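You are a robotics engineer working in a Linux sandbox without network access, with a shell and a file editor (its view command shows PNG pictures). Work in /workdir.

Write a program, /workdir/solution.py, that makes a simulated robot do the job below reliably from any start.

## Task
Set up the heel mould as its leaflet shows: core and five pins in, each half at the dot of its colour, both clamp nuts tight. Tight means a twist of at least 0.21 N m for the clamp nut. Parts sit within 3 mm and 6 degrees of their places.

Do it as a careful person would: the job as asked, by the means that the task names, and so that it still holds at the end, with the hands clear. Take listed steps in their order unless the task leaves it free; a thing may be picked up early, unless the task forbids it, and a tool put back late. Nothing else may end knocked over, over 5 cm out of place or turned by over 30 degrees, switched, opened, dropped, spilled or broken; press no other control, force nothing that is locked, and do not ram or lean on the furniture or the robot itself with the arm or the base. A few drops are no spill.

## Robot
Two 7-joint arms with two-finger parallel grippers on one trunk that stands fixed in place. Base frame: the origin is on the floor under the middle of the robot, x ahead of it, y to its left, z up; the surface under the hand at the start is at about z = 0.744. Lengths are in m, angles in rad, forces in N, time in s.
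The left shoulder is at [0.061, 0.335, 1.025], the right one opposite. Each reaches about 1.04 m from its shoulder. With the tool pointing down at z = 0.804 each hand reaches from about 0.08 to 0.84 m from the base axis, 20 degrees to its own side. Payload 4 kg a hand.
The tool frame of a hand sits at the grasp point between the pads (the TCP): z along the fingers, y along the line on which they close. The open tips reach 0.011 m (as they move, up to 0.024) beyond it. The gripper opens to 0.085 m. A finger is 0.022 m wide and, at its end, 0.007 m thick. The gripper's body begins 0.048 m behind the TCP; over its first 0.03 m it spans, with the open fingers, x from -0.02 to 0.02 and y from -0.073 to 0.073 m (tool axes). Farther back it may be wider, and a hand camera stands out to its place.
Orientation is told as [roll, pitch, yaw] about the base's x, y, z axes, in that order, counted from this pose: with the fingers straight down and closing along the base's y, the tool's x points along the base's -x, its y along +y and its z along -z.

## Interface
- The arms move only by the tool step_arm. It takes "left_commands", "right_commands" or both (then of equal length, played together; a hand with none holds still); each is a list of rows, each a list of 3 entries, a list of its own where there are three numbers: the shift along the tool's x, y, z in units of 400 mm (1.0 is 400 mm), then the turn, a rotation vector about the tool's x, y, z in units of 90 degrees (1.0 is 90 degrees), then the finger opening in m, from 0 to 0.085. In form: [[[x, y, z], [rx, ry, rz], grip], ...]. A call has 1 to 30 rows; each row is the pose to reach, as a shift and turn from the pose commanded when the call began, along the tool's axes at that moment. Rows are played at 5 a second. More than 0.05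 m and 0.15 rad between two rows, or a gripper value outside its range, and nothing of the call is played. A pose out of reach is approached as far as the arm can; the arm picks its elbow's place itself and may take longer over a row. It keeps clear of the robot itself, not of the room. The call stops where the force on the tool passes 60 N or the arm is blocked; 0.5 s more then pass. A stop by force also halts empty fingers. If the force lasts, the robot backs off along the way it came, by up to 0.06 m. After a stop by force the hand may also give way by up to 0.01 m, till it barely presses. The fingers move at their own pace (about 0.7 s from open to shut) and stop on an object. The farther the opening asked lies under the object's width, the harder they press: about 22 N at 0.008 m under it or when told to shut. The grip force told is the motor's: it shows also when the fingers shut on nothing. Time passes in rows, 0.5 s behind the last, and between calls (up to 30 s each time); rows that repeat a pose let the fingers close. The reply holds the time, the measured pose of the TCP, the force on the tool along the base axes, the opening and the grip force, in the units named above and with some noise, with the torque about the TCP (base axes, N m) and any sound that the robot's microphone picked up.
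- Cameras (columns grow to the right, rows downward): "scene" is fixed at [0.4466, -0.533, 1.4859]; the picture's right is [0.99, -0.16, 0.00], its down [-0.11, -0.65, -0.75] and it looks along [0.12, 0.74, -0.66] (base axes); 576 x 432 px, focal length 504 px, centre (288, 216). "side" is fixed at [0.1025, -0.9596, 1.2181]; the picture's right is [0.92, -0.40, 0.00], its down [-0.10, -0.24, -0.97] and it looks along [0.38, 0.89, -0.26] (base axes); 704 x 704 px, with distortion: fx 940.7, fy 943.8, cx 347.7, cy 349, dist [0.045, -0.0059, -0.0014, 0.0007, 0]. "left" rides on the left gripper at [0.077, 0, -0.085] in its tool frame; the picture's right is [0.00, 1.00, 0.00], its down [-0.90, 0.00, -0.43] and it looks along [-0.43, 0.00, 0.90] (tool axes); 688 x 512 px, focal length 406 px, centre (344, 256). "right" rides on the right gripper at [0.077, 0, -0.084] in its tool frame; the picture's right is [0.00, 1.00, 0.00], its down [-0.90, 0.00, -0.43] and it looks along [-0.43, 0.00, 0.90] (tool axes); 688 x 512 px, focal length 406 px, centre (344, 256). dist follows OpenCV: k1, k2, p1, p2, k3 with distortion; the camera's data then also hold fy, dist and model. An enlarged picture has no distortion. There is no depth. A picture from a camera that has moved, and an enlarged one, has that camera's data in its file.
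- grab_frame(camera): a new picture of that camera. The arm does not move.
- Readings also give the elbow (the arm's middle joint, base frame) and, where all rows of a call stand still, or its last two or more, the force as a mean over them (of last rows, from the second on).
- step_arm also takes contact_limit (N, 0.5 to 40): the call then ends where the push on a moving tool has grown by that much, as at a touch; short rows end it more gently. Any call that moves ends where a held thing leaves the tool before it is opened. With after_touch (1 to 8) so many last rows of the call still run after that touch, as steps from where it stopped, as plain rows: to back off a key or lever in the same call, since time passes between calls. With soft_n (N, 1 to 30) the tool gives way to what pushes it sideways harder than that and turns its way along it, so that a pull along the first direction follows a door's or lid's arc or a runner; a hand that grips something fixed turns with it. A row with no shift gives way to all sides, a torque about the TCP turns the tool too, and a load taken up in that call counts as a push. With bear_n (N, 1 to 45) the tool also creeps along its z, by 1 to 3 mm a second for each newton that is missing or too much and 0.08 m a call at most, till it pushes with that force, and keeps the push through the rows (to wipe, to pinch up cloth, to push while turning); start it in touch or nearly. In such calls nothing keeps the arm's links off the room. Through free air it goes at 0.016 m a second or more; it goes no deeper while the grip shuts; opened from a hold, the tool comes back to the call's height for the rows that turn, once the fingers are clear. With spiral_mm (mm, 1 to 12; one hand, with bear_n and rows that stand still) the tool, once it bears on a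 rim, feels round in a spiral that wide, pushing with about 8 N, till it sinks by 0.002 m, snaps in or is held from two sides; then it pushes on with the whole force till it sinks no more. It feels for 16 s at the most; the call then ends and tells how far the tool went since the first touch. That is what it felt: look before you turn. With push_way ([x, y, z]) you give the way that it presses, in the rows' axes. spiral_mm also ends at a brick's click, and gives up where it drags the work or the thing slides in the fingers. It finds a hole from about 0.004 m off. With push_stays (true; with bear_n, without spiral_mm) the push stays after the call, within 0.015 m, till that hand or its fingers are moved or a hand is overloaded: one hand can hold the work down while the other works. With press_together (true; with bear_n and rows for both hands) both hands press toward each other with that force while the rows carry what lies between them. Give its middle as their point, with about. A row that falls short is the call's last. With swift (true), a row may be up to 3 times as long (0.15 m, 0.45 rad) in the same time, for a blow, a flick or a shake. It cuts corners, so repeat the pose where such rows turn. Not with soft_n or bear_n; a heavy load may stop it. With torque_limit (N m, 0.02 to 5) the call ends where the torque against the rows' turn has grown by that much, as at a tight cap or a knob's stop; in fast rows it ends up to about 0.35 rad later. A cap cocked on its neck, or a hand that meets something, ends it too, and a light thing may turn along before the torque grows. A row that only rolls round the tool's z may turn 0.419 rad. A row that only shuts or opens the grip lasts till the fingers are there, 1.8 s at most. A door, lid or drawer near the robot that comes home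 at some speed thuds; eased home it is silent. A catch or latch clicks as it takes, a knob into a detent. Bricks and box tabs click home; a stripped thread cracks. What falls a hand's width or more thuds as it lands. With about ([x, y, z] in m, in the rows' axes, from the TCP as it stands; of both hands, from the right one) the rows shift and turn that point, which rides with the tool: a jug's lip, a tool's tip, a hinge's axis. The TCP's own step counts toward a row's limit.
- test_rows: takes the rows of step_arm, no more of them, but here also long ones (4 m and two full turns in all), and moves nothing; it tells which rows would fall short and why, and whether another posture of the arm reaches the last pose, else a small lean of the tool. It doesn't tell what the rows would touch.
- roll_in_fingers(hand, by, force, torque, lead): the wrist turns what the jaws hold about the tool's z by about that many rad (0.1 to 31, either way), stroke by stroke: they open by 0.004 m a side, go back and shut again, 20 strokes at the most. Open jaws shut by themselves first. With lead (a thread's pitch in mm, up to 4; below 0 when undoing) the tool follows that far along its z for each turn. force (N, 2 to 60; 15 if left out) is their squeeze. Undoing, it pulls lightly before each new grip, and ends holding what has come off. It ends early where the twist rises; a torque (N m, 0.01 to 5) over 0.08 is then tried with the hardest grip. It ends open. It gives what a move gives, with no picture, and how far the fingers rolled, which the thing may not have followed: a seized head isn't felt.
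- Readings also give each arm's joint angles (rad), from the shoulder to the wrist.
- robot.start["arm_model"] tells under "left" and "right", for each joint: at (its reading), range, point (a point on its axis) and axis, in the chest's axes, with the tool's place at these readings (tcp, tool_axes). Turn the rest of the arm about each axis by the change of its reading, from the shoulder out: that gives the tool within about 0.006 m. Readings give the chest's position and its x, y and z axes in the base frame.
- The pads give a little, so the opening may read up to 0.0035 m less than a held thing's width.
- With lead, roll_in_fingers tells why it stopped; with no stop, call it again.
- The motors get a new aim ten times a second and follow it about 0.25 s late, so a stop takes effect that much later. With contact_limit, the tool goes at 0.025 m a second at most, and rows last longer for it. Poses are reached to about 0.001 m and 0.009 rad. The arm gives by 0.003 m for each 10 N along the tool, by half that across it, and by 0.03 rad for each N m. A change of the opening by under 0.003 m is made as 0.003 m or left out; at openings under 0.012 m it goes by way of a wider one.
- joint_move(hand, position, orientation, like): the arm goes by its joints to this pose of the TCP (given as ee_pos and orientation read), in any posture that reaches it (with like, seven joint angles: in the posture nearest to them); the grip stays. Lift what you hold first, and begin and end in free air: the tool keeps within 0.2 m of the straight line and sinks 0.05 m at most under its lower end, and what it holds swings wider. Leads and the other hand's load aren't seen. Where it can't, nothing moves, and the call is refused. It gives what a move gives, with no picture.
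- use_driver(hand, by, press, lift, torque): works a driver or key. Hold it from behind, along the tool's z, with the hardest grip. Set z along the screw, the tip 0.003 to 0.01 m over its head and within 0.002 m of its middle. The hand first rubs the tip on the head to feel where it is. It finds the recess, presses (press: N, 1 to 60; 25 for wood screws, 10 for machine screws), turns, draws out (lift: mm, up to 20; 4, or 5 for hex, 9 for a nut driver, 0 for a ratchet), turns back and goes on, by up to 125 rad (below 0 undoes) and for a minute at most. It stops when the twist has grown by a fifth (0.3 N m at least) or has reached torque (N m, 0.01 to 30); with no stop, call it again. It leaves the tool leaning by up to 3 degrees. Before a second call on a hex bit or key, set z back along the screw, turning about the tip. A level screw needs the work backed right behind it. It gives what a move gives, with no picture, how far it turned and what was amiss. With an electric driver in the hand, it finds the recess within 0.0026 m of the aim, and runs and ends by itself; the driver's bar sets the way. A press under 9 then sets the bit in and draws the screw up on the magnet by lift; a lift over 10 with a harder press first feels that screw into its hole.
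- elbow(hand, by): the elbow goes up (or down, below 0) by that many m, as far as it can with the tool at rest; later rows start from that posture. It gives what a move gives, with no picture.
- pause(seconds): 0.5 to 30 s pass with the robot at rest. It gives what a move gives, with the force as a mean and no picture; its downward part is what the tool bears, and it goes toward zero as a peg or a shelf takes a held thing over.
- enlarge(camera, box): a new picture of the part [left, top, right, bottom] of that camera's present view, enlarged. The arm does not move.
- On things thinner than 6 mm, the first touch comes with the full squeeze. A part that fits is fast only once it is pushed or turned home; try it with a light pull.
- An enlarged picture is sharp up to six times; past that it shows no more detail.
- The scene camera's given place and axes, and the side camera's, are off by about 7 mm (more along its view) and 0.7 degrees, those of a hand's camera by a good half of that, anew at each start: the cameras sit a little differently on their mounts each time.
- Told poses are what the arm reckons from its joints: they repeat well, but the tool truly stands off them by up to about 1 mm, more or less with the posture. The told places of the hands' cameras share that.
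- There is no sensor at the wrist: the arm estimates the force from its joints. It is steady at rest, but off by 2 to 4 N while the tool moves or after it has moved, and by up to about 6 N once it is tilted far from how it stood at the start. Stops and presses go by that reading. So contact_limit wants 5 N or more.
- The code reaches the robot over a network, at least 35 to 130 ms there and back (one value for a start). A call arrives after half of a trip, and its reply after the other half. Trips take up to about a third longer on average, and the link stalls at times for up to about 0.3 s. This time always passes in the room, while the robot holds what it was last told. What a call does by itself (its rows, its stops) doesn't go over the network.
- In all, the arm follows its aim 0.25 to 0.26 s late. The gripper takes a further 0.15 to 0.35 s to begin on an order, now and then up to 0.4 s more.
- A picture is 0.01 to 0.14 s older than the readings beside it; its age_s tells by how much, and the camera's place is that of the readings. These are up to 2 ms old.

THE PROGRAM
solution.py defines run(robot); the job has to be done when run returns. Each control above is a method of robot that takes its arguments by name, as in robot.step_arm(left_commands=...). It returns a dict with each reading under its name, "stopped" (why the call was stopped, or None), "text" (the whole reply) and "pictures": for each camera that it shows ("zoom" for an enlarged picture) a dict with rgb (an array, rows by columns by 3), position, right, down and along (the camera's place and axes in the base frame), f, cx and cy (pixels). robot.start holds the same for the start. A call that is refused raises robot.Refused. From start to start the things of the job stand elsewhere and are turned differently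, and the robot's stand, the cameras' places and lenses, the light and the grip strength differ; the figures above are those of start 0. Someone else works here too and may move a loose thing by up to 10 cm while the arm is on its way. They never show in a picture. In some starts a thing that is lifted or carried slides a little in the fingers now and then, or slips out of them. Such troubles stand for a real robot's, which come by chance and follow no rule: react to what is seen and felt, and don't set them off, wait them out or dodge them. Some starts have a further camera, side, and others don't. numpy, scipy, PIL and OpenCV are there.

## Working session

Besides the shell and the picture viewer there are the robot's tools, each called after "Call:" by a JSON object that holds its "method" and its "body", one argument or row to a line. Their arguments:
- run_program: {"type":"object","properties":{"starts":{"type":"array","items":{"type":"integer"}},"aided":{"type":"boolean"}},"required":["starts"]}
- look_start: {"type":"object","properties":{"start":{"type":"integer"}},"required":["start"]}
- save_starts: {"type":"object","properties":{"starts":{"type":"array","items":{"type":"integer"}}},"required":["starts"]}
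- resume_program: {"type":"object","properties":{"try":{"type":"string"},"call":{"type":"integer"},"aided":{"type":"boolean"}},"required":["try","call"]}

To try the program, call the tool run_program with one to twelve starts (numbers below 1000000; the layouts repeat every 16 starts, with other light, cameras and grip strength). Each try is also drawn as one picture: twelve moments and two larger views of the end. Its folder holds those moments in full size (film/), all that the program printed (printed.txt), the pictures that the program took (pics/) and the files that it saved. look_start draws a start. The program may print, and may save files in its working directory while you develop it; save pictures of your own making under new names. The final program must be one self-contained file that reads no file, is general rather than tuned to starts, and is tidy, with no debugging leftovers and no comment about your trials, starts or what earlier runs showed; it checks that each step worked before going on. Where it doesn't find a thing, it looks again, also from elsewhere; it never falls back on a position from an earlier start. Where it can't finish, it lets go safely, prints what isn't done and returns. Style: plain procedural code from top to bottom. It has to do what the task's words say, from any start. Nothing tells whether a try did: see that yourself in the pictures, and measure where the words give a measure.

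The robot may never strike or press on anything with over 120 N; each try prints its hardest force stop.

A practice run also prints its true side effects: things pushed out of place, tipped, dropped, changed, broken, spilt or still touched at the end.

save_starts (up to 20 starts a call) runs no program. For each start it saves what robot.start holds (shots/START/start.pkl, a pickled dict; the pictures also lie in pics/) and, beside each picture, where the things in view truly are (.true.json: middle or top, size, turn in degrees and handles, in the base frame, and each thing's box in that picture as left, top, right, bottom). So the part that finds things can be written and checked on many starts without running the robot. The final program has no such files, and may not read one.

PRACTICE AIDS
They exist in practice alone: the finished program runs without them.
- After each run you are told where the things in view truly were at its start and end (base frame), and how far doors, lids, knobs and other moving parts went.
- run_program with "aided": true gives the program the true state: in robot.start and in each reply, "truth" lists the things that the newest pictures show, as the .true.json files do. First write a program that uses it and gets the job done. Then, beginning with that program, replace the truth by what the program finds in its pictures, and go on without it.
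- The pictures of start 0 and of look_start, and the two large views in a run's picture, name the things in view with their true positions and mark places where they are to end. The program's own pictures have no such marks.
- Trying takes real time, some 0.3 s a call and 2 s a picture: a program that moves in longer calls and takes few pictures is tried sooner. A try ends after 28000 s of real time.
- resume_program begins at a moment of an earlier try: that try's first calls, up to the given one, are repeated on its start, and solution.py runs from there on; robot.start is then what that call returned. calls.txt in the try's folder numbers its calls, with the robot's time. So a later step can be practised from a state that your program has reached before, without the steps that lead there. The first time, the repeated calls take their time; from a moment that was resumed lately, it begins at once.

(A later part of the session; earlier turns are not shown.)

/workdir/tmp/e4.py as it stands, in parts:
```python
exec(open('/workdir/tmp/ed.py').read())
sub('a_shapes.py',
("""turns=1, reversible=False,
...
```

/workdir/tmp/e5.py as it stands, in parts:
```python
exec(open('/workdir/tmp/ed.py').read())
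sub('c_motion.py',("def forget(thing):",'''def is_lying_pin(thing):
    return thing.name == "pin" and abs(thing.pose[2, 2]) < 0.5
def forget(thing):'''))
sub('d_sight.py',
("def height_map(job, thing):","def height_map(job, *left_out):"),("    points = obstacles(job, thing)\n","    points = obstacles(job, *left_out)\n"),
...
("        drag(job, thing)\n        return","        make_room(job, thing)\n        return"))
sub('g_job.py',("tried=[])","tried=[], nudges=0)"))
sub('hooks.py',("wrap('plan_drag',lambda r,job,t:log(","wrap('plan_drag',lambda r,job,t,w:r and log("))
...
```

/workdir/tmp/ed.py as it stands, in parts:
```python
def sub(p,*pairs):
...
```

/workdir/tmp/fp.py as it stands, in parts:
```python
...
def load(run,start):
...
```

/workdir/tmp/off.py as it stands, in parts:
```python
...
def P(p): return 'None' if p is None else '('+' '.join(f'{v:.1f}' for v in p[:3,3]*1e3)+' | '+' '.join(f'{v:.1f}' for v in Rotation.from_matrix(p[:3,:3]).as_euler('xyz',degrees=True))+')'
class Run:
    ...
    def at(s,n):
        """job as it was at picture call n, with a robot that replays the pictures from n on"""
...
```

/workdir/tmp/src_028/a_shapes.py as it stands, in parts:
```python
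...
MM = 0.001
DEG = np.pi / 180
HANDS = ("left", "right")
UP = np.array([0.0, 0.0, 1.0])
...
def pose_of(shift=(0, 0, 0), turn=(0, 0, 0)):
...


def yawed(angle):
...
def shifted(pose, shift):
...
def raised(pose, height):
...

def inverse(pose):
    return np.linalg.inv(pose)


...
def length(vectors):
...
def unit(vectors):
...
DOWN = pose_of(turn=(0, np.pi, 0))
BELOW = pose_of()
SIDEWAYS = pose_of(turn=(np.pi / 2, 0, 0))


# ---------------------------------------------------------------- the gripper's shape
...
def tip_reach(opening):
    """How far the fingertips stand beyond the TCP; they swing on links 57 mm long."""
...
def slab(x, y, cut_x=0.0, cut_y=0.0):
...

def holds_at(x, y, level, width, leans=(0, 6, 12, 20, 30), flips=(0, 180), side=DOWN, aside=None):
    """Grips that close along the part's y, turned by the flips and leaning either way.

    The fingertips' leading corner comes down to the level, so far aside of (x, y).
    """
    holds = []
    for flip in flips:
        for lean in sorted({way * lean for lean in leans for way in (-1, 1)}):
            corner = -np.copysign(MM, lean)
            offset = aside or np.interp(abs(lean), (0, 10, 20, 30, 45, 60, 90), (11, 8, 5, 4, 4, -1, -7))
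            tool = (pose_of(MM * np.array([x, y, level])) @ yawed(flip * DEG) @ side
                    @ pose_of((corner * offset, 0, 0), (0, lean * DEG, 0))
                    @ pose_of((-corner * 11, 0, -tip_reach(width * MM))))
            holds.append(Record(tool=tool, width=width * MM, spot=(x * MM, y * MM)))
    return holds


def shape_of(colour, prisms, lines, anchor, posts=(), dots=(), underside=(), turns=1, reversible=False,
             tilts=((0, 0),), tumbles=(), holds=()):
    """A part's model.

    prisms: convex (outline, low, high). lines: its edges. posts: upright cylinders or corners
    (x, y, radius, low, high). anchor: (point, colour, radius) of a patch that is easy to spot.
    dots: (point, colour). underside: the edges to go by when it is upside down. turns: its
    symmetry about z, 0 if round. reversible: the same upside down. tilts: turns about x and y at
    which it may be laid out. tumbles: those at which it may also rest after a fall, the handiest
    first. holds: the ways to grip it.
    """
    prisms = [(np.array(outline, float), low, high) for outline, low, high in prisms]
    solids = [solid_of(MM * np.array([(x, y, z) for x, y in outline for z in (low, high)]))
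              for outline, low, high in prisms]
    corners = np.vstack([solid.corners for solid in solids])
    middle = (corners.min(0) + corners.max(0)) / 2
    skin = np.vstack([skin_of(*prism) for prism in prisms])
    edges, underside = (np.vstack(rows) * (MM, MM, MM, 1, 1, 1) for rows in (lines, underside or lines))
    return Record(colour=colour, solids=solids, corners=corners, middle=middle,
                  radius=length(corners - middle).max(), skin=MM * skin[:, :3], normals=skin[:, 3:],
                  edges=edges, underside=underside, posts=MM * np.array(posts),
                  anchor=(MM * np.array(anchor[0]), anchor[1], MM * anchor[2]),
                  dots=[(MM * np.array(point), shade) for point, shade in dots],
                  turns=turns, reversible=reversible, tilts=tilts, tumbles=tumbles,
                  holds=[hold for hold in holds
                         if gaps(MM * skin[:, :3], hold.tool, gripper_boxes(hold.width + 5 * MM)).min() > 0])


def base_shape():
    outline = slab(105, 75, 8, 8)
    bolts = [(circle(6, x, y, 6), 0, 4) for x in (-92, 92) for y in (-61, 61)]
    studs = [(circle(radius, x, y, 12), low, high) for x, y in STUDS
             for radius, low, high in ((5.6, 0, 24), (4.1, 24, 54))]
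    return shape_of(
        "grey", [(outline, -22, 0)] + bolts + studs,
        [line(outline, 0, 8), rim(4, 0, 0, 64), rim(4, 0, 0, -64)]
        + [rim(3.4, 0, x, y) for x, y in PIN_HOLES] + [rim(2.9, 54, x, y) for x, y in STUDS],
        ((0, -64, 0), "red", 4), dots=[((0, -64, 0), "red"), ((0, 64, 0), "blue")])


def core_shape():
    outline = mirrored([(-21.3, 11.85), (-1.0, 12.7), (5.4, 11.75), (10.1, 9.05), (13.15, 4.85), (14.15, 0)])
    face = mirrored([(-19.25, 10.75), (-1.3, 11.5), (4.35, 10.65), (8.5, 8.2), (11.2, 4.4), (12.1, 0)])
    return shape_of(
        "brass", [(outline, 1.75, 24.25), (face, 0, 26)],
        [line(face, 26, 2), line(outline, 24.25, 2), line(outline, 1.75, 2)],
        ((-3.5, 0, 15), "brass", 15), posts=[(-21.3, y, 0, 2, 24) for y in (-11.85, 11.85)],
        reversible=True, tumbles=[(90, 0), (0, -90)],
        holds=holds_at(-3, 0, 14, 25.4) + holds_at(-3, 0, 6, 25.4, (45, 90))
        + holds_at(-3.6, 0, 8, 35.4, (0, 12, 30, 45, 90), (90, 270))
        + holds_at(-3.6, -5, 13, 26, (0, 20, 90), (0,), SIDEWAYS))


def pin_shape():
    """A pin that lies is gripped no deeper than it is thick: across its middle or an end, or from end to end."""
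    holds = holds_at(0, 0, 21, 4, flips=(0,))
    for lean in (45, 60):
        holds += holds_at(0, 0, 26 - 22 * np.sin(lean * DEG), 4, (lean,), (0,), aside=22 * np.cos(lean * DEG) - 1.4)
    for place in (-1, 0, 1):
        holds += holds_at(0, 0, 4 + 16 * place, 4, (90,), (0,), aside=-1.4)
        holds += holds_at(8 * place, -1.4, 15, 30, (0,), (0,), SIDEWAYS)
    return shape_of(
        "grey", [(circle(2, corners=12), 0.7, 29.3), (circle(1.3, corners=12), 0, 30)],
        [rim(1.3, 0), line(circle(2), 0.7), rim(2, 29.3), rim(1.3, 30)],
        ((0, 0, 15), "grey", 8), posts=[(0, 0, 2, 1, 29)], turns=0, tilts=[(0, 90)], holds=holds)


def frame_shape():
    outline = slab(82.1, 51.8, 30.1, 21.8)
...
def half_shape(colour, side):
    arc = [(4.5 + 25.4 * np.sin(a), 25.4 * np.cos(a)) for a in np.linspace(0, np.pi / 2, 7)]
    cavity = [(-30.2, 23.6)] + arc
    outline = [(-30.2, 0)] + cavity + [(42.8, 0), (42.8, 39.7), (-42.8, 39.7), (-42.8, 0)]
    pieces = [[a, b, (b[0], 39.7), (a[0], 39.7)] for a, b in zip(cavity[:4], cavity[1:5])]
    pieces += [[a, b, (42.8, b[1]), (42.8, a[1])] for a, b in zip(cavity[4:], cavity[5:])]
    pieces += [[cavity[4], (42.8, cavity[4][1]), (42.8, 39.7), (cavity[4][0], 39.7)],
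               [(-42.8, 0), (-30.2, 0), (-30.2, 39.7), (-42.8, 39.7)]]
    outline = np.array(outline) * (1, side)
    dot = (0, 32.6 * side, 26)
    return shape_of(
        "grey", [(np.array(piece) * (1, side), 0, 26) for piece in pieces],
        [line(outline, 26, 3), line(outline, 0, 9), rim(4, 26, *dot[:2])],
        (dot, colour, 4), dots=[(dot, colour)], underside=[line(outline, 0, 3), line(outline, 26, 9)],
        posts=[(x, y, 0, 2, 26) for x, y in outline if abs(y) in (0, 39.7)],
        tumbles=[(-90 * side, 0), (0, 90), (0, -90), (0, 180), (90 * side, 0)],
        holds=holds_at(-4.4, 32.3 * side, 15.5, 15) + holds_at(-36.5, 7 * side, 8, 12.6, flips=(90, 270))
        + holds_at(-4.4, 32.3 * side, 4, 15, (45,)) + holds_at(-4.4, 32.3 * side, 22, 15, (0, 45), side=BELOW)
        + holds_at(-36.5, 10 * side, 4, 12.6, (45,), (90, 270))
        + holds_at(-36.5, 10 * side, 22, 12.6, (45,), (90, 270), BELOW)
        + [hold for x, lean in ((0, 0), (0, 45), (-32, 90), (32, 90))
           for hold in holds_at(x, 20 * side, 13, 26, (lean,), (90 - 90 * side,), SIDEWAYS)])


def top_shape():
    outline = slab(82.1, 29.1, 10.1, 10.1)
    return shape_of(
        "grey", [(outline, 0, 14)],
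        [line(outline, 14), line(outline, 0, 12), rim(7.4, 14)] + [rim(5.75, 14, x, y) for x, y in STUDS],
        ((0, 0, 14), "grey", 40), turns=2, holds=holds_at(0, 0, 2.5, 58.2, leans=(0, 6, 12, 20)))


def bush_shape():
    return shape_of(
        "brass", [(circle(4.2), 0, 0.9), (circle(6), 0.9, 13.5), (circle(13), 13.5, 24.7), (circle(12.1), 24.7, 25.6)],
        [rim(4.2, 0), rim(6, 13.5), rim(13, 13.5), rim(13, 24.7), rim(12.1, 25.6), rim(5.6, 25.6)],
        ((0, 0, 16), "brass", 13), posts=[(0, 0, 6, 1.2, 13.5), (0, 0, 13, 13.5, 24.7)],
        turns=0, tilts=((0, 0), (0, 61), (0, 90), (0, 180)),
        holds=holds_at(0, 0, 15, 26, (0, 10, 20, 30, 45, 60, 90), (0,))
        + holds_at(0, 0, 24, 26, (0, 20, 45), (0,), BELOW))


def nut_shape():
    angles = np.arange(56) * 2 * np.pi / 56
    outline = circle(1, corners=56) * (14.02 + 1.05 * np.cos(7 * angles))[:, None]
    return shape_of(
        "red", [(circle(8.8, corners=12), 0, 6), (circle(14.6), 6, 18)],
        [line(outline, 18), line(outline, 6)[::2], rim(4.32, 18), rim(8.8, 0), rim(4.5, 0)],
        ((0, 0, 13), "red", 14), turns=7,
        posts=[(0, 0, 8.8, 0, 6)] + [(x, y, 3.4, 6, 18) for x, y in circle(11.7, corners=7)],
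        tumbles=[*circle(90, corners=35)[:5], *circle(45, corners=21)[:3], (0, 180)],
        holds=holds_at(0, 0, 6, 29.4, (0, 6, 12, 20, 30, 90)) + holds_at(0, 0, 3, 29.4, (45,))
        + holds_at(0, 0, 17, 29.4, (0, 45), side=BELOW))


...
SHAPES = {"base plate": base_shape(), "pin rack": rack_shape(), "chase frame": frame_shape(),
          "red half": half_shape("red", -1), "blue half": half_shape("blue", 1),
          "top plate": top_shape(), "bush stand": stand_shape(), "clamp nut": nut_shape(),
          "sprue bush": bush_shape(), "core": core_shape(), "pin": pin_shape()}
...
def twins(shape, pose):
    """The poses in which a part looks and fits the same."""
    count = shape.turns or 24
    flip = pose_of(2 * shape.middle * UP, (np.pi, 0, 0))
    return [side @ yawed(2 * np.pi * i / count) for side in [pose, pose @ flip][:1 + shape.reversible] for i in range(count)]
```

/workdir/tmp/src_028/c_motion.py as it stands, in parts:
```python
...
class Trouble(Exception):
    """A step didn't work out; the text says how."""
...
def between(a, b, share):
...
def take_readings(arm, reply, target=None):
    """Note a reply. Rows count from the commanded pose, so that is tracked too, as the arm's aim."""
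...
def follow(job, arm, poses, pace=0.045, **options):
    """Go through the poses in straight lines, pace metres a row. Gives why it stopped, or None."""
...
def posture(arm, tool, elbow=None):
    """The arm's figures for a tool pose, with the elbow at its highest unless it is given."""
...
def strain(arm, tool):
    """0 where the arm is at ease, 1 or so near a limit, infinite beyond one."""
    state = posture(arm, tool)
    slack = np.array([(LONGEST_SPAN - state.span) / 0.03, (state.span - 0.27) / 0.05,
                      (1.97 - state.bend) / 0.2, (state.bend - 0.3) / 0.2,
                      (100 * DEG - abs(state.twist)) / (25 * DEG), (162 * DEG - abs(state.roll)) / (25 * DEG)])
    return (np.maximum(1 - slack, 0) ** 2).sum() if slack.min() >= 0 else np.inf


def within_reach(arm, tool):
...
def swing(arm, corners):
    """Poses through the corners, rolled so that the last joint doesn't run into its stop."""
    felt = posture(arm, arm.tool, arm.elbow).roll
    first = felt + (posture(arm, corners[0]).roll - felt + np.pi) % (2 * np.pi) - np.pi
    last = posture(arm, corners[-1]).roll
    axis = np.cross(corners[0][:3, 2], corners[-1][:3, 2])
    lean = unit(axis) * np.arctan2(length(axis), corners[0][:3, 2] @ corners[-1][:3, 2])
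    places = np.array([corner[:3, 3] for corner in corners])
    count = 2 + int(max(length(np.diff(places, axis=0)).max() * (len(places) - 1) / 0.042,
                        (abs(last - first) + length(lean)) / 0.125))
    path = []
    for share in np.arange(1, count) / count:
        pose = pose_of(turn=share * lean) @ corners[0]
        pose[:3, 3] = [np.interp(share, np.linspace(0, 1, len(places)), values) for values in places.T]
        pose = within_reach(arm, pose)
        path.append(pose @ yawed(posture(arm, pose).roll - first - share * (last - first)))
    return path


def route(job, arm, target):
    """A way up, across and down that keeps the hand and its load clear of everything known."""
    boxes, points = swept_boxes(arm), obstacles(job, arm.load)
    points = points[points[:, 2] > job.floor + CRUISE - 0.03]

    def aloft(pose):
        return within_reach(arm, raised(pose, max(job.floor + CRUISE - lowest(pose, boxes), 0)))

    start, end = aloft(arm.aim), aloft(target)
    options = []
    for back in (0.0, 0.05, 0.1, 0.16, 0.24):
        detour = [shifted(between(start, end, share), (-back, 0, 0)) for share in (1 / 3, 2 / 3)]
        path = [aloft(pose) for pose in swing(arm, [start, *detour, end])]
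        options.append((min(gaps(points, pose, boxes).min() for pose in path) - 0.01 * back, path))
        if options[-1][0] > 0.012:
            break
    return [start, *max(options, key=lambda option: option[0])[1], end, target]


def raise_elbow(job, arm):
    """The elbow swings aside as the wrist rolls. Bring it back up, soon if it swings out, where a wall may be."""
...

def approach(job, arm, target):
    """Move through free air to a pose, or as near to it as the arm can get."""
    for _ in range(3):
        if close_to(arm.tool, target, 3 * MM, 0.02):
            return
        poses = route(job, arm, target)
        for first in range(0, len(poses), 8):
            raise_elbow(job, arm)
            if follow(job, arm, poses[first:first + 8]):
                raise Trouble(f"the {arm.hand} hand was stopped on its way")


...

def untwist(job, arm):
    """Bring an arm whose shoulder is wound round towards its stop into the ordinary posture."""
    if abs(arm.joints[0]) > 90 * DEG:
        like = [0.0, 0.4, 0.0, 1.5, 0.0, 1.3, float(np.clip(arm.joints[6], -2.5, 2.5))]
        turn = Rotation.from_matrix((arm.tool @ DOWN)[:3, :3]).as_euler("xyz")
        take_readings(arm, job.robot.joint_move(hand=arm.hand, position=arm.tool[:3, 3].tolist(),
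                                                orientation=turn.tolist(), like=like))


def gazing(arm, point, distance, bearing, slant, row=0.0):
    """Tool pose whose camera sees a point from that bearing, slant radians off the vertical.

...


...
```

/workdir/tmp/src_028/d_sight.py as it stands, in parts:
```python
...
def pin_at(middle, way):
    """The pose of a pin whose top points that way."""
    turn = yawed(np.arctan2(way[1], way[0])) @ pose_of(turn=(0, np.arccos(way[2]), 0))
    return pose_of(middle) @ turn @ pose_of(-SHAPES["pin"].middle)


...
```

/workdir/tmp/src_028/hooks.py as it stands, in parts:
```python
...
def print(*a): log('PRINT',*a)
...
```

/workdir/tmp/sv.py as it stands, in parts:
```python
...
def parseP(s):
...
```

View /workdir/tmp/a.png

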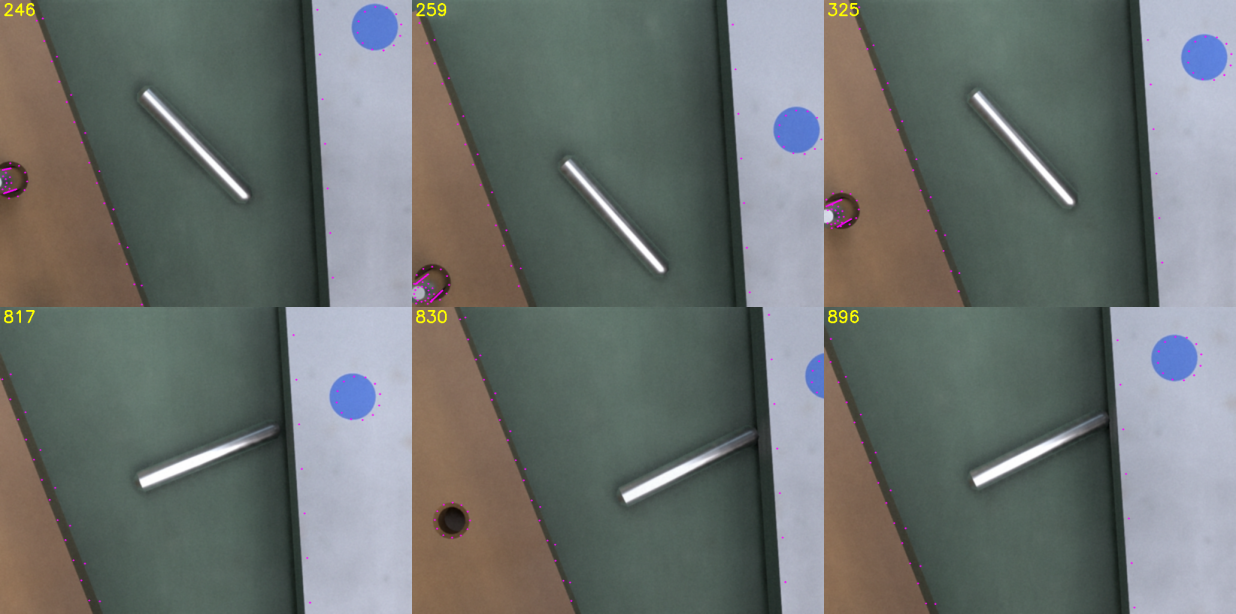

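```bash
cd /workdir && export OMP_NUM_THREADS=1 OPENBLAS_NUM_THREADS=1; python3 - <<'E'
import pickle,glob,numpy as np
for f in sorted(glob.glob('shots/*/start.pkl'),key=lambda f:int(f.split('/')[1]))[:16]:
    s=pickle.load(open(f,'rb')); print(f.split('/')[1],np.round(s['left_joint angles'],1),np.round(s['right_joint angles'],1))
E
cat > tmp/t41.py <<'E'
exec(open('/workdir/tmp/off.py').read())
for d in sorted(glob.glob('runs/0%s_*'%sys.argv[1])):
    C=pickle.load(open(d+'/calls.pkl','rb')); o=d[5:]
    for h in HANDS:
        J=np.array([c[2][h+'_joint angles'] for c in C[10:] if isinstance(c[2],dict) and h+'_joint angles' in c[2]])
        o+=f" | j1 {abs(J[:,0]).max():.2f} j3 {abs(J[:,2]).max():.2f} j5 {abs(J[:,4]).max():.2f} j6 {J[:,5].min():.2f} {J[:,5].max():.2f} j7 {abs(J[:,6]).max():.2f}"
    print(o)
E
python3 tmp/t41.py 2[08]; python3 tmp/t41.py 19
```

```text
0 [ 0.2  0.4  0.6  1.5 -0.2  1.4 -2.8] [ 0.3  0.4 -0.4  1.2  0.1  1.6  2.5]
1 [ 0.   0.4 -0.7  1.4  0.2  1.4  2.4] [-0.7  0.6 -1.3  1.6  0.6  1.4  2.4]
2 [ 0.7  0.3 -0.1  1.5  0.   1.4  2.4] [-0.7  0.6 -1.4  1.5  0.6  1.5  2.4]
3 [-0.7  0.5 -1.2  1.6  0.5  1.4  2.6] [ 0.3  0.4 -0.4  1.3  0.1  1.5  2.5]
4 [-0.6  0.5 -1.4  1.6  0.5  1.5  2.3] [-0.3  0.5 -0.9  1.4  0.4  1.4  2.5]
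5 [ 0.1  0.3 -0.5  1.3  0.2  1.5  2.5] [-0.7  0.6 -1.3  1.5  0.5  1.4  2.5]
6 [ 2.2 -0.5  1.4  1.6  0.5  1.7  2.3] [ 0.   0.3 -0.7  1.4  0.2  1.5  2.5]
7 [-0.1  0.3 -0.7  1.5  0.2  1.4  2.6] [-0.6  0.5 -1.3  1.4  0.5  1.5  2.5]
8 [ 0.2  0.4 -0.5  1.4  0.2  1.4  2.5] [-0.7  0.6 -1.2  1.5  0.5  1.4  2.6]
9 [-0.2  0.2 -0.7  1.5  0.1  1.5  2.7] [-0.   0.4 -0.7  1.5  0.2  1.4  2.5]
10 [-0.1  0.3 -0.7  1.5  0.2  1.4  2.5] [-0.5  0.6 -1.1  1.5  0.5  1.4  2.5]
11 [ 0.   0.3 -0.6  1.3  0.2  1.6  2.6] [-0.5  0.5 -1.2  1.5  0.5  1.4  2.5]
12 [-0.1  0.3 -0.7  1.5  0.2  1.4  2.5] [-0.7  0.4 -1.5  1.5  0.4  1.6  2.4]
13 [ 0.2  0.6 -0.5  1.   0.3  1.5  2.5] [-0.8  0.5 -1.4  1.5  0.5  1.6  2.6]
14 [-0.2  0.3 -0.5  1.4  0.1  1.5  2.9] [ 0.3  0.4 -0.4  1.3  0.1  1.4  2.5]
15 [-0.4  0.4 -1.2  1.4  0.4  1.5  2.4] [-0.1  0.2 -0.6  1.4  0.1  1.5  2.6]
020_start0 | j1 1.01 j3 0.94 j5 1.09 j6 0.57 1.84 j7 2.76 | j1 0.90 j3 0.64 j5 0.58 j6 0.57 1.87 j7 2.40
020_start16 | j1 0.69 j3 1.12 j5 0.71 j6 0.65 1.66 j7 2.33 | j1 0.94 j3 0.87 j5 0.70 j6 0.56 1.90 j7 2.37
020_start17 | j1 1.27 j3 0.93 j5 0.83 j6 0.61 1.79 j7 2.38 | j1 1.03 j3 0.81 j5 0.88 j6 0.35 1.65 j7 2.97
020_start18 | j1 1.40 j3 1.07 j5 0.98 j6 0.43 1.94 j7 2.45 | j1 0.81 j3 0.73 j5 0.70 j6 0.39 1.73 j7 2.93
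020_start19 | j1 0.69 j3 0.86 j5 0.78 j6 0.78 1.84 j7 2.44 | j1 0.85 j3 0.83 j5 0.71 j6 0.55 1.84 j7 2.44
020_start20 | j1 0.85 j3 0.80 j5 0.75 j6 0.65 1.83 j7 2.26 | j1 0.97 j3 0.87 j5 0.80 j6 0.42 1.76 j7 2.96
028_start0 | j1 1.45 j3 1.46 j5 1.22 j6 0.24 1.99 j7 2.51 | j1 1.64 j3 1.52 j5 1.51 j6 0.39 1.96 j7 2.40
028_start11 | j1 1.72 j3 1.06 j5 3.08 j6 -0.36 1.95 j7 3.06 | j1 1.68 j3 0.91 j5 1.24 j6 0.15 1.86 j7 2.31
028_start15 | j1 1.04 j3 1.57 j5 1.27 j6 0.42 2.00 j7 2.55 | j1 1.64 j3 1.49 j5 1.17 j6 0.24 1.94 j7 2.44
028_start5 | j1 1.48 j3 1.24 j5 3.11 j6 -0.63 1.89 j7 3.10 | j1 1.17 j3 1.37 j5 1.54 j6 0.29 1.66 j7 2.58
028_start7 | j1 1.11 j3 1.45 j5 1.71 j6 0.43 1.95 j7 2.45 | j1 1.21 j3 1.23 j5 1.03 j6 0.31 1.81 j7 2.29
028_start9 | j1 1.35 j3 1.41 j5 1.26 j6 -0.00 1.99 j7 2.44 | j1 1.36 j3 1.47 j5 1.67 j6 0.31 1.97 j7 2.41
019_start16 | j1 0.85 j3 1.35 j5 1.14 j6 0.47 1.87 j7 2.44 | j1 1.66 j3 0.86 j5 1.41 j6 0.36 1.90 j7 2.37
019_start20 | j1 1.67 j3 1.23 j5 1.36 j6 0.33 1.72 j7 2.27 | j1 0.97 j3 0.88 j5 0.81 j6 0.51 1.75 j7 2.53
```

```bash
cd /workdir && export OMP_NUM_THREADS=1 OPENBLAS_NUM_THREADS=1; python3 - <<'E'
exec(open('tmp/ed.py').read())
sub('a_shapes.py',
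('''def inverse(pose):''','''def pointing(place, way):
    """A pose at a place, with its z along a unit vector."""
    return pose_of(place) @ yawed(np.arctan2(way[1], way[0])) @ pose_of(turn=(0, np.arccos(way[2]), 0))


def inverse(pose):'''),
(('def holds_at','def shape_of'),'''def holds_at(x, y, level, width, leans=(0, 6, 12, 20, 30), side=DOWN, flips=(0, 180), aside=None):
    """Grips from one side of the part, leaning either way and with the hand flipped about its own axis.

    The fingertips' leading corner comes down to the level, so far aside of (x, y).
    """
    holds = []
    for flip, lean in product(flips, sorted({way * lean for lean in leans for way in (-1, 1)})):
        corner = -np.copysign(MM, lean)
        offset = aside or np.interp(abs(lean), (0, 10, 20, 30, 45, 60, 90), (11, 8, 5, 4, 4, -1, -7))
        tool = (pose_of(MM * np.array([x, y, level])) @ side @ pose_of((corner * offset, 0, 0), (0, lean * DEG, 0))
                @ pose_of((-corner * 11, 0, -tip_reach(width * MM))) @ yawed(flip * DEG))
        holds.append(Record(tool=tool, width=width * MM, spot=(x * MM, y * MM)))
    return holds


'''),
('SIDEWAYS = pose_of(turn=(np.pi / 2, 0, 0))\n','SIDEWAYS = pose_of(turn=(np.pi / 2, 0, 0))\nACROSS = yawed(np.pi / 2)\n'),
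('"grey", [(outline, -22, 0)] + bolts','"grey", [(slab(106, 76, 8, 8), -22, -1), (outline, -1, 0)] + bolts'),
('(0, 12, 30, 45, 90), (90, 270))','(0, 12, 30, 45, 90), ACROSS @ DOWN)'),
('(0, 20, 90), (0,), SIDEWAYS))','(0, 20, 90), SIDEWAYS))'),
(('    holds = holds_at(0, 0, 21, 4','    return shape_of'),'''    holds = holds_at(0, 0, 21, 4, flips=[0])
    for lean in (45, 60):
        down, aside = 22 * np.sin(lean * DEG), 22 * np.cos(lean * DEG) - 1.4
        holds += holds_at(0, 0, 26 - down, 4, [lean], flips=[0], aside=aside)
    for place in (0, -1, 1):
        holds += holds_at(8 * place, -1.4, 15, 30, [0], SIDEWAYS)
    for place in (0, -1, 1, -2, 2):
        holds += holds_at(0, 0, 4 + 8 * place, 4, [90], flips=[0], aside=-1.4)
'''),
(('        holds=holds_at(-4.4, 32.3','def top_shape'),'''        holds=holds)


'''),
('''    dot = (0, 32.6 * side, 26)
''','''    dot, back, leg = (0, 32.6 * side, 26), (-4.4, 32.3 * side), (-36.5, 10 * side)
    holds = (holds_at(*back, 15.5, 15) + holds_at(-36.5, 7 * side, 8, 12.6, side=ACROSS @ DOWN)
             + holds_at(*back, 4, 15, [45]) + holds_at(*back, 22, 15, (0, 45), BELOW)
             + holds_at(*leg, 4, 12.6, [45], ACROSS @ DOWN) + holds_at(*leg, 22, 12.6, [45], ACROSS @ BELOW))
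    for x, lean in ((0, 0), (0, 45), (-32, 90), (32, 90)):
        holds += holds_at(x, 20 * side, 13, 26, [lean], yawed(np.arccos(side)) @ SIDEWAYS)
'''),
('(0, 10, 20, 30, 45, 60, 90), (0,))','(0, 10, 20, 30, 45, 60, 90), flips=[0])'),
('(0, 20, 45), (0,), BELOW))','(0, 20, 45), BELOW, flips=[0]))'),
('29.4, (45,))','29.4, [45])'),
('(0, 45), side=BELOW))','(0, 45), BELOW))'),
('''    return [side @ yawed(2 * np.pi * i / count) for side in [pose, pose @ flip][:1 + shape.reversible] for i in range(count)]''',
'''    sides = [pose, pose @ flip] if shape.reversible else [pose]
    return [side @ yawed(2 * np.pi * i / count) for side in sides for i in range(count)]'''),
)
sub('d_sight.py',
('''    turn = yawed(np.arctan2(way[1], way[0])) @ pose_of(turn=(0, np.arccos(way[2]), 0))
    return pose_of(middle) @ turn @ pose_of(-SHAPES["pin"].middle)''','''    return pointing(middle, way) @ pose_of(-SHAPES["pin"].middle)'''))
sub('c_motion.py',
(('    axis = np.cross(corners[0]','def route'),'''    marks, stages = np.array([corner[:3, 2:].T for corner in corners]), len(corners) - 1
    lean, shift = stages * length(np.diff(marks, axis=0)).max(axis=0)
    count = 2 + int(max(shift / 0.042, (abs(last - first) + lean) / 0.125))
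    path = []
    for share in np.arange(1, count) / count:
        part, stage = share * stages % 1, int(share * stages)
        way, place = (1 - part) * marks[stage] + part * marks[stage + 1]
        pose = within_reach(arm, pointing(place, unit(way)))
        path.append(pose @ yawed(posture(arm, pose).roll - first - share * (last - first)))
    return path


def upright(tool):
    """The nearest pose with the fingers straight down."""
    axis = unit(np.cross(UP, -tool[2, :3]))
    return tool @ pose_of(turn=axis * np.arccos(np.clip(-tool[2, 2], -1, 1)))


'''),
('''    """A way up, across and down that keeps the hand and its load clear of everything known."""''',
'''    """A way up, across and down that keeps the hand and its load clear of everything known.

    The hand goes upright where the wrist would otherwise be stretched straight, which makes its joints spin.
    """'''),
('''    options = []
    for back in (0.0, 0.05, 0.1, 0.16, 0.24):
        detour = [shifted(between(start, end, share), (-back, 0, 0)) for share in (1 / 3, 2 / 3)]
''','''    stretched = min(posture(arm, pose).bend for pose in swing(arm, [start, end])) < 0.5
    options = []
    for back in (0.0, 0.05, 0.1, 0.16, 0.24):
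        detour = [shifted(between(start, end, share), (-back, 0, 0)) for share in (1 / 3, 2 / 3)]
        detour = [upright(pose) for pose in [start, *detour, end]] if stretched else detour
'''),
(('def untwist','def gazing'),''),
('def approach(','''def is_wound_up(arm):
    return max(abs(arm.joints[0]), abs(arm.joints[4])) > 115 * DEG


def unwind(job, arm):
    """Bring an arm whose shoulder or forearm is wound round towards its stop into the ordinary posture."""
    if is_wound_up(arm):
        high = raised(arm.aim, max(job.floor + 0.25 - arm.aim[2, 3], 0))
        follow(job, arm, [high])
        tool = within_reach(arm, upright(high))
        like = [0.0, 0.4, 0.0, 1.5, 0.0, 1.3, float(np.clip(arm.joints[6], -2.5, 2.5))]
        turn = Rotation.from_matrix((tool @ DOWN)[:3, :3]).as_euler("xyz")
        take_readings(arm, job.robot.joint_move(hand=arm.hand, position=tool[:3, 3].tolist(),
                                                orientation=turn.tolist(), like=like))


def approach('''),
('''        poses = route(job, arm, target)
        for first in range(0, len(poses), 8):
            raise_elbow(job, arm)
            if follow(job, arm, poses[first:first + 8]):
                raise Trouble(f"the {arm.hand} hand was stopped on its way")
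''','''        unwind(job, arm)
        poses = route(job, arm, target)
        while poses and not is_wound_up(arm):
            raise_elbow(job, arm)
            if follow(job, arm, poses[:8]):
                raise Trouble(f"the {arm.hand} hand was stopped on its way")
            poses = poses[8:]
'''),
('(state.bend - 0.3) / 0.2','(state.bend - 0.3) / 0.25'),
)
sub('g_job.py',('untwist','unwind'))
E
cat > tmp/t42.py <<'E'
exec(open('/workdir/tmp/off.py').read())
exec(open('/workdir/tmp/sv.py').read().split('def sought')[0].split('read())')[1])
for st,n,a,b in((11,532,'(370.5 -55.3 797.0 | 0.0 -45.0 -1.0)','(755.0 -78.9 808.4 | -0.0 45.0 121.3)'),(5,497,'(397.4 -55.0 786.8 | 0.0 -30.0 -0.0)','(704.6 42.4 790.1 | -0.0 60.0 102.4)')):
    r=Run(28,st); j=r.at(n); arm=j.arms[0]; A,B=parseP(a)@DOWN,parseP(b)@DOWN
    k={11:539,5:503}[st]; take_readings(arm,r.C[k][2])
    print(strain(arm,A),strain(arm,B))
    for ps in (swing(arm,[A,B]),route(j,arm,B)):
        print(len(ps)); print(' '.join(f"{posture(arm,p).bend:.2f}/{posture(arm,p).twist:.1f}/{posture(arm,p).roll:.1f}" for p in ps))
    print(P(upright(A)@DOWN),P(upright(B)@DOWN))
E
python3 tmp/t42.py; grep -n upright src/f_handle.py
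```

```text
0.24324194167355406 0.02975656444235841
15
0.71/1.6/-0.5 0.65/1.8/-0.6 0.60/1.9/-0.6 0.54/2.0/-0.7 0.48/2.1/-0.8 0.42/2.3/-0.8 0.35/2.4/-0.9 0.29/2.6/-1.0 0.23/2.9/-1.1 0.18/-3.0/-1.1 0.17/-2.5/-1.2 0.20/-1.9/-1.3 0.26/-1.6/-1.3 0.33/-1.4/-1.4 0.42/-1.2/-1.5
40
0.78/1.4/-0.7 0.70/1.2/-0.7 0.65/1.0/-0.7 0.62/0.8/-0.7 0.64/0.6/-0.7 0.68/0.4/-0.8 0.76/0.2/-0.8 0.85/0.1/-0.8 0.91/0.0/-0.8 0.94/0.0/-0.8 0.96/0.0/-0.8 0.98/0.0/-0.9 1.01/0.0/-0.9 1.04/0.0/-0.9 1.07/0.0/-0.9 1.10/0.0/-0.9 1.13/0.0/-1.0 1.17/0.0/-1.0 1.21/0.0/-1.0 1.25/0.0/-1.0 1.30/0.0/-1.0 1.35/-0.0/-1.1 1.41/-0.0/-1.1 1.49/-0.0/-1.1 1.59/-0.0/-1.1 1.59/-0.0/-1.1 1.59/-0.0/-1.2 1.58/-0.0/-1.2 1.57/-0.0/-1.2 1.56/-0.0/-1.2 1.55/-0.0/-1.2 1.51/-0.0/-1.3 1.43/-0.1/-1.3 1.36/-0.1/-1.3 1.21/-0.2/-1.3 0.96/-0.3/-1.3 0.77/-0.5/-1.3 0.64/-0.7/-1.4 0.55/-1.0/-1.4 0.51/-1.1/-1.5
(370.5 -55.3 797.0 | 0.0 -0.0 -1.0) (755.0 -78.9 808.4 | 0.0 0.0 121.3)
0.01749857805550378 0.04259321163109814
19
0.45/1.3/-1.0 0.38/1.4/-1.1 0.32/1.6/-1.2 0.26/1.8/-1.2 0.22/2.2/-1.3 0.20/2.6/-1.4 0.21/3.1/-1.4 0.25/-2.8/-1.5 0.30/-2.5/-1.6 0.36/-2.3/-1.7 0.42/-2.1/-1.7 0.49/-2.0/-1.8 0.55/-1.9/-1.9 0.62/-1.8/-1.9 0.69/-1.7/-2.0 0.75/-1.6/-2.1 0.82/-1.5/-2.1 0.88/-1.5/-2.2 0.95/-1.4/-2.3
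51
0.61/0.9/-1.2 0.60/0.8/-1.3 0.61/0.7/-1.3 0.63/0.6/-1.3 0.65/0.4/-1.3 0.68/0.3/-1.4 0.72/0.3/-1.4 0.77/0.2/-1.4 0.82/0.1/-1.4 0.87/0.0/-1.4 0.91/0.0/-1.5 0.92/0.0/-1.5 0.93/0.0/-1.5 0.94/0.0/-1.5 0.95/0.0/-1.5 0.96/0.0/-1.6 0.97/0.0/-1.6 0.99/0.0/-1.6 1.00/-0.0/-1.6 1.01/-0.0/-1.6 1.02/-0.0/-1.7 1.04/-0.0/-1.7 1.05/-0.0/-1.7 1.07/-0.0/-1.7 1.09/-0.0/-1.7 1.10/-0.0/-1.8 1.12/-0.0/-1.8 1.14/-0.0/-1.8 1.16/-0.0/-1.8 1.18/-0.0/-1.8 1.20/-0.0/-1.9 1.23/-0.0/-1.9 1.25/-0.0/-1.9 1.28/-0.0/-1.9 1.31/-0.0/-1.9 1.34/-0.0/-2.0 1.37/-0.0/-2.0 1.41/-0.0/-2.0 1.45/-0.0/-2.0 1.50/-0.0/-2.0 1.39/-0.1/-2.1 1.25/-0.2/-2.1 1.13/-0.3/-2.1 1.03/-0.4/-2.1 0.96/-0.6/-2.1 0.91/-0.8/-2.1 0.91/-0.9/-2.2 0.93/-1.1/-2.2 0.97/-1.2/-2.2 1.03/-1.4/-2.2 1.01/-1.4/-2.3
(397.4 -55.0 786.8 | 0.0 -0.0 0.0) (704.6 42.4 790.1 | -0.0 0.0 102.4)
202:    upright = raised(goal, nut.pose[2, 3] - goal[2, 3]) @ yawed(turn_between(goal, nut.pose)[2])
203:    ways = [(arm, twin @ hold.tool) for arm in job.arms for twin in twins(nut.shape, upright) for hold in holds]
```

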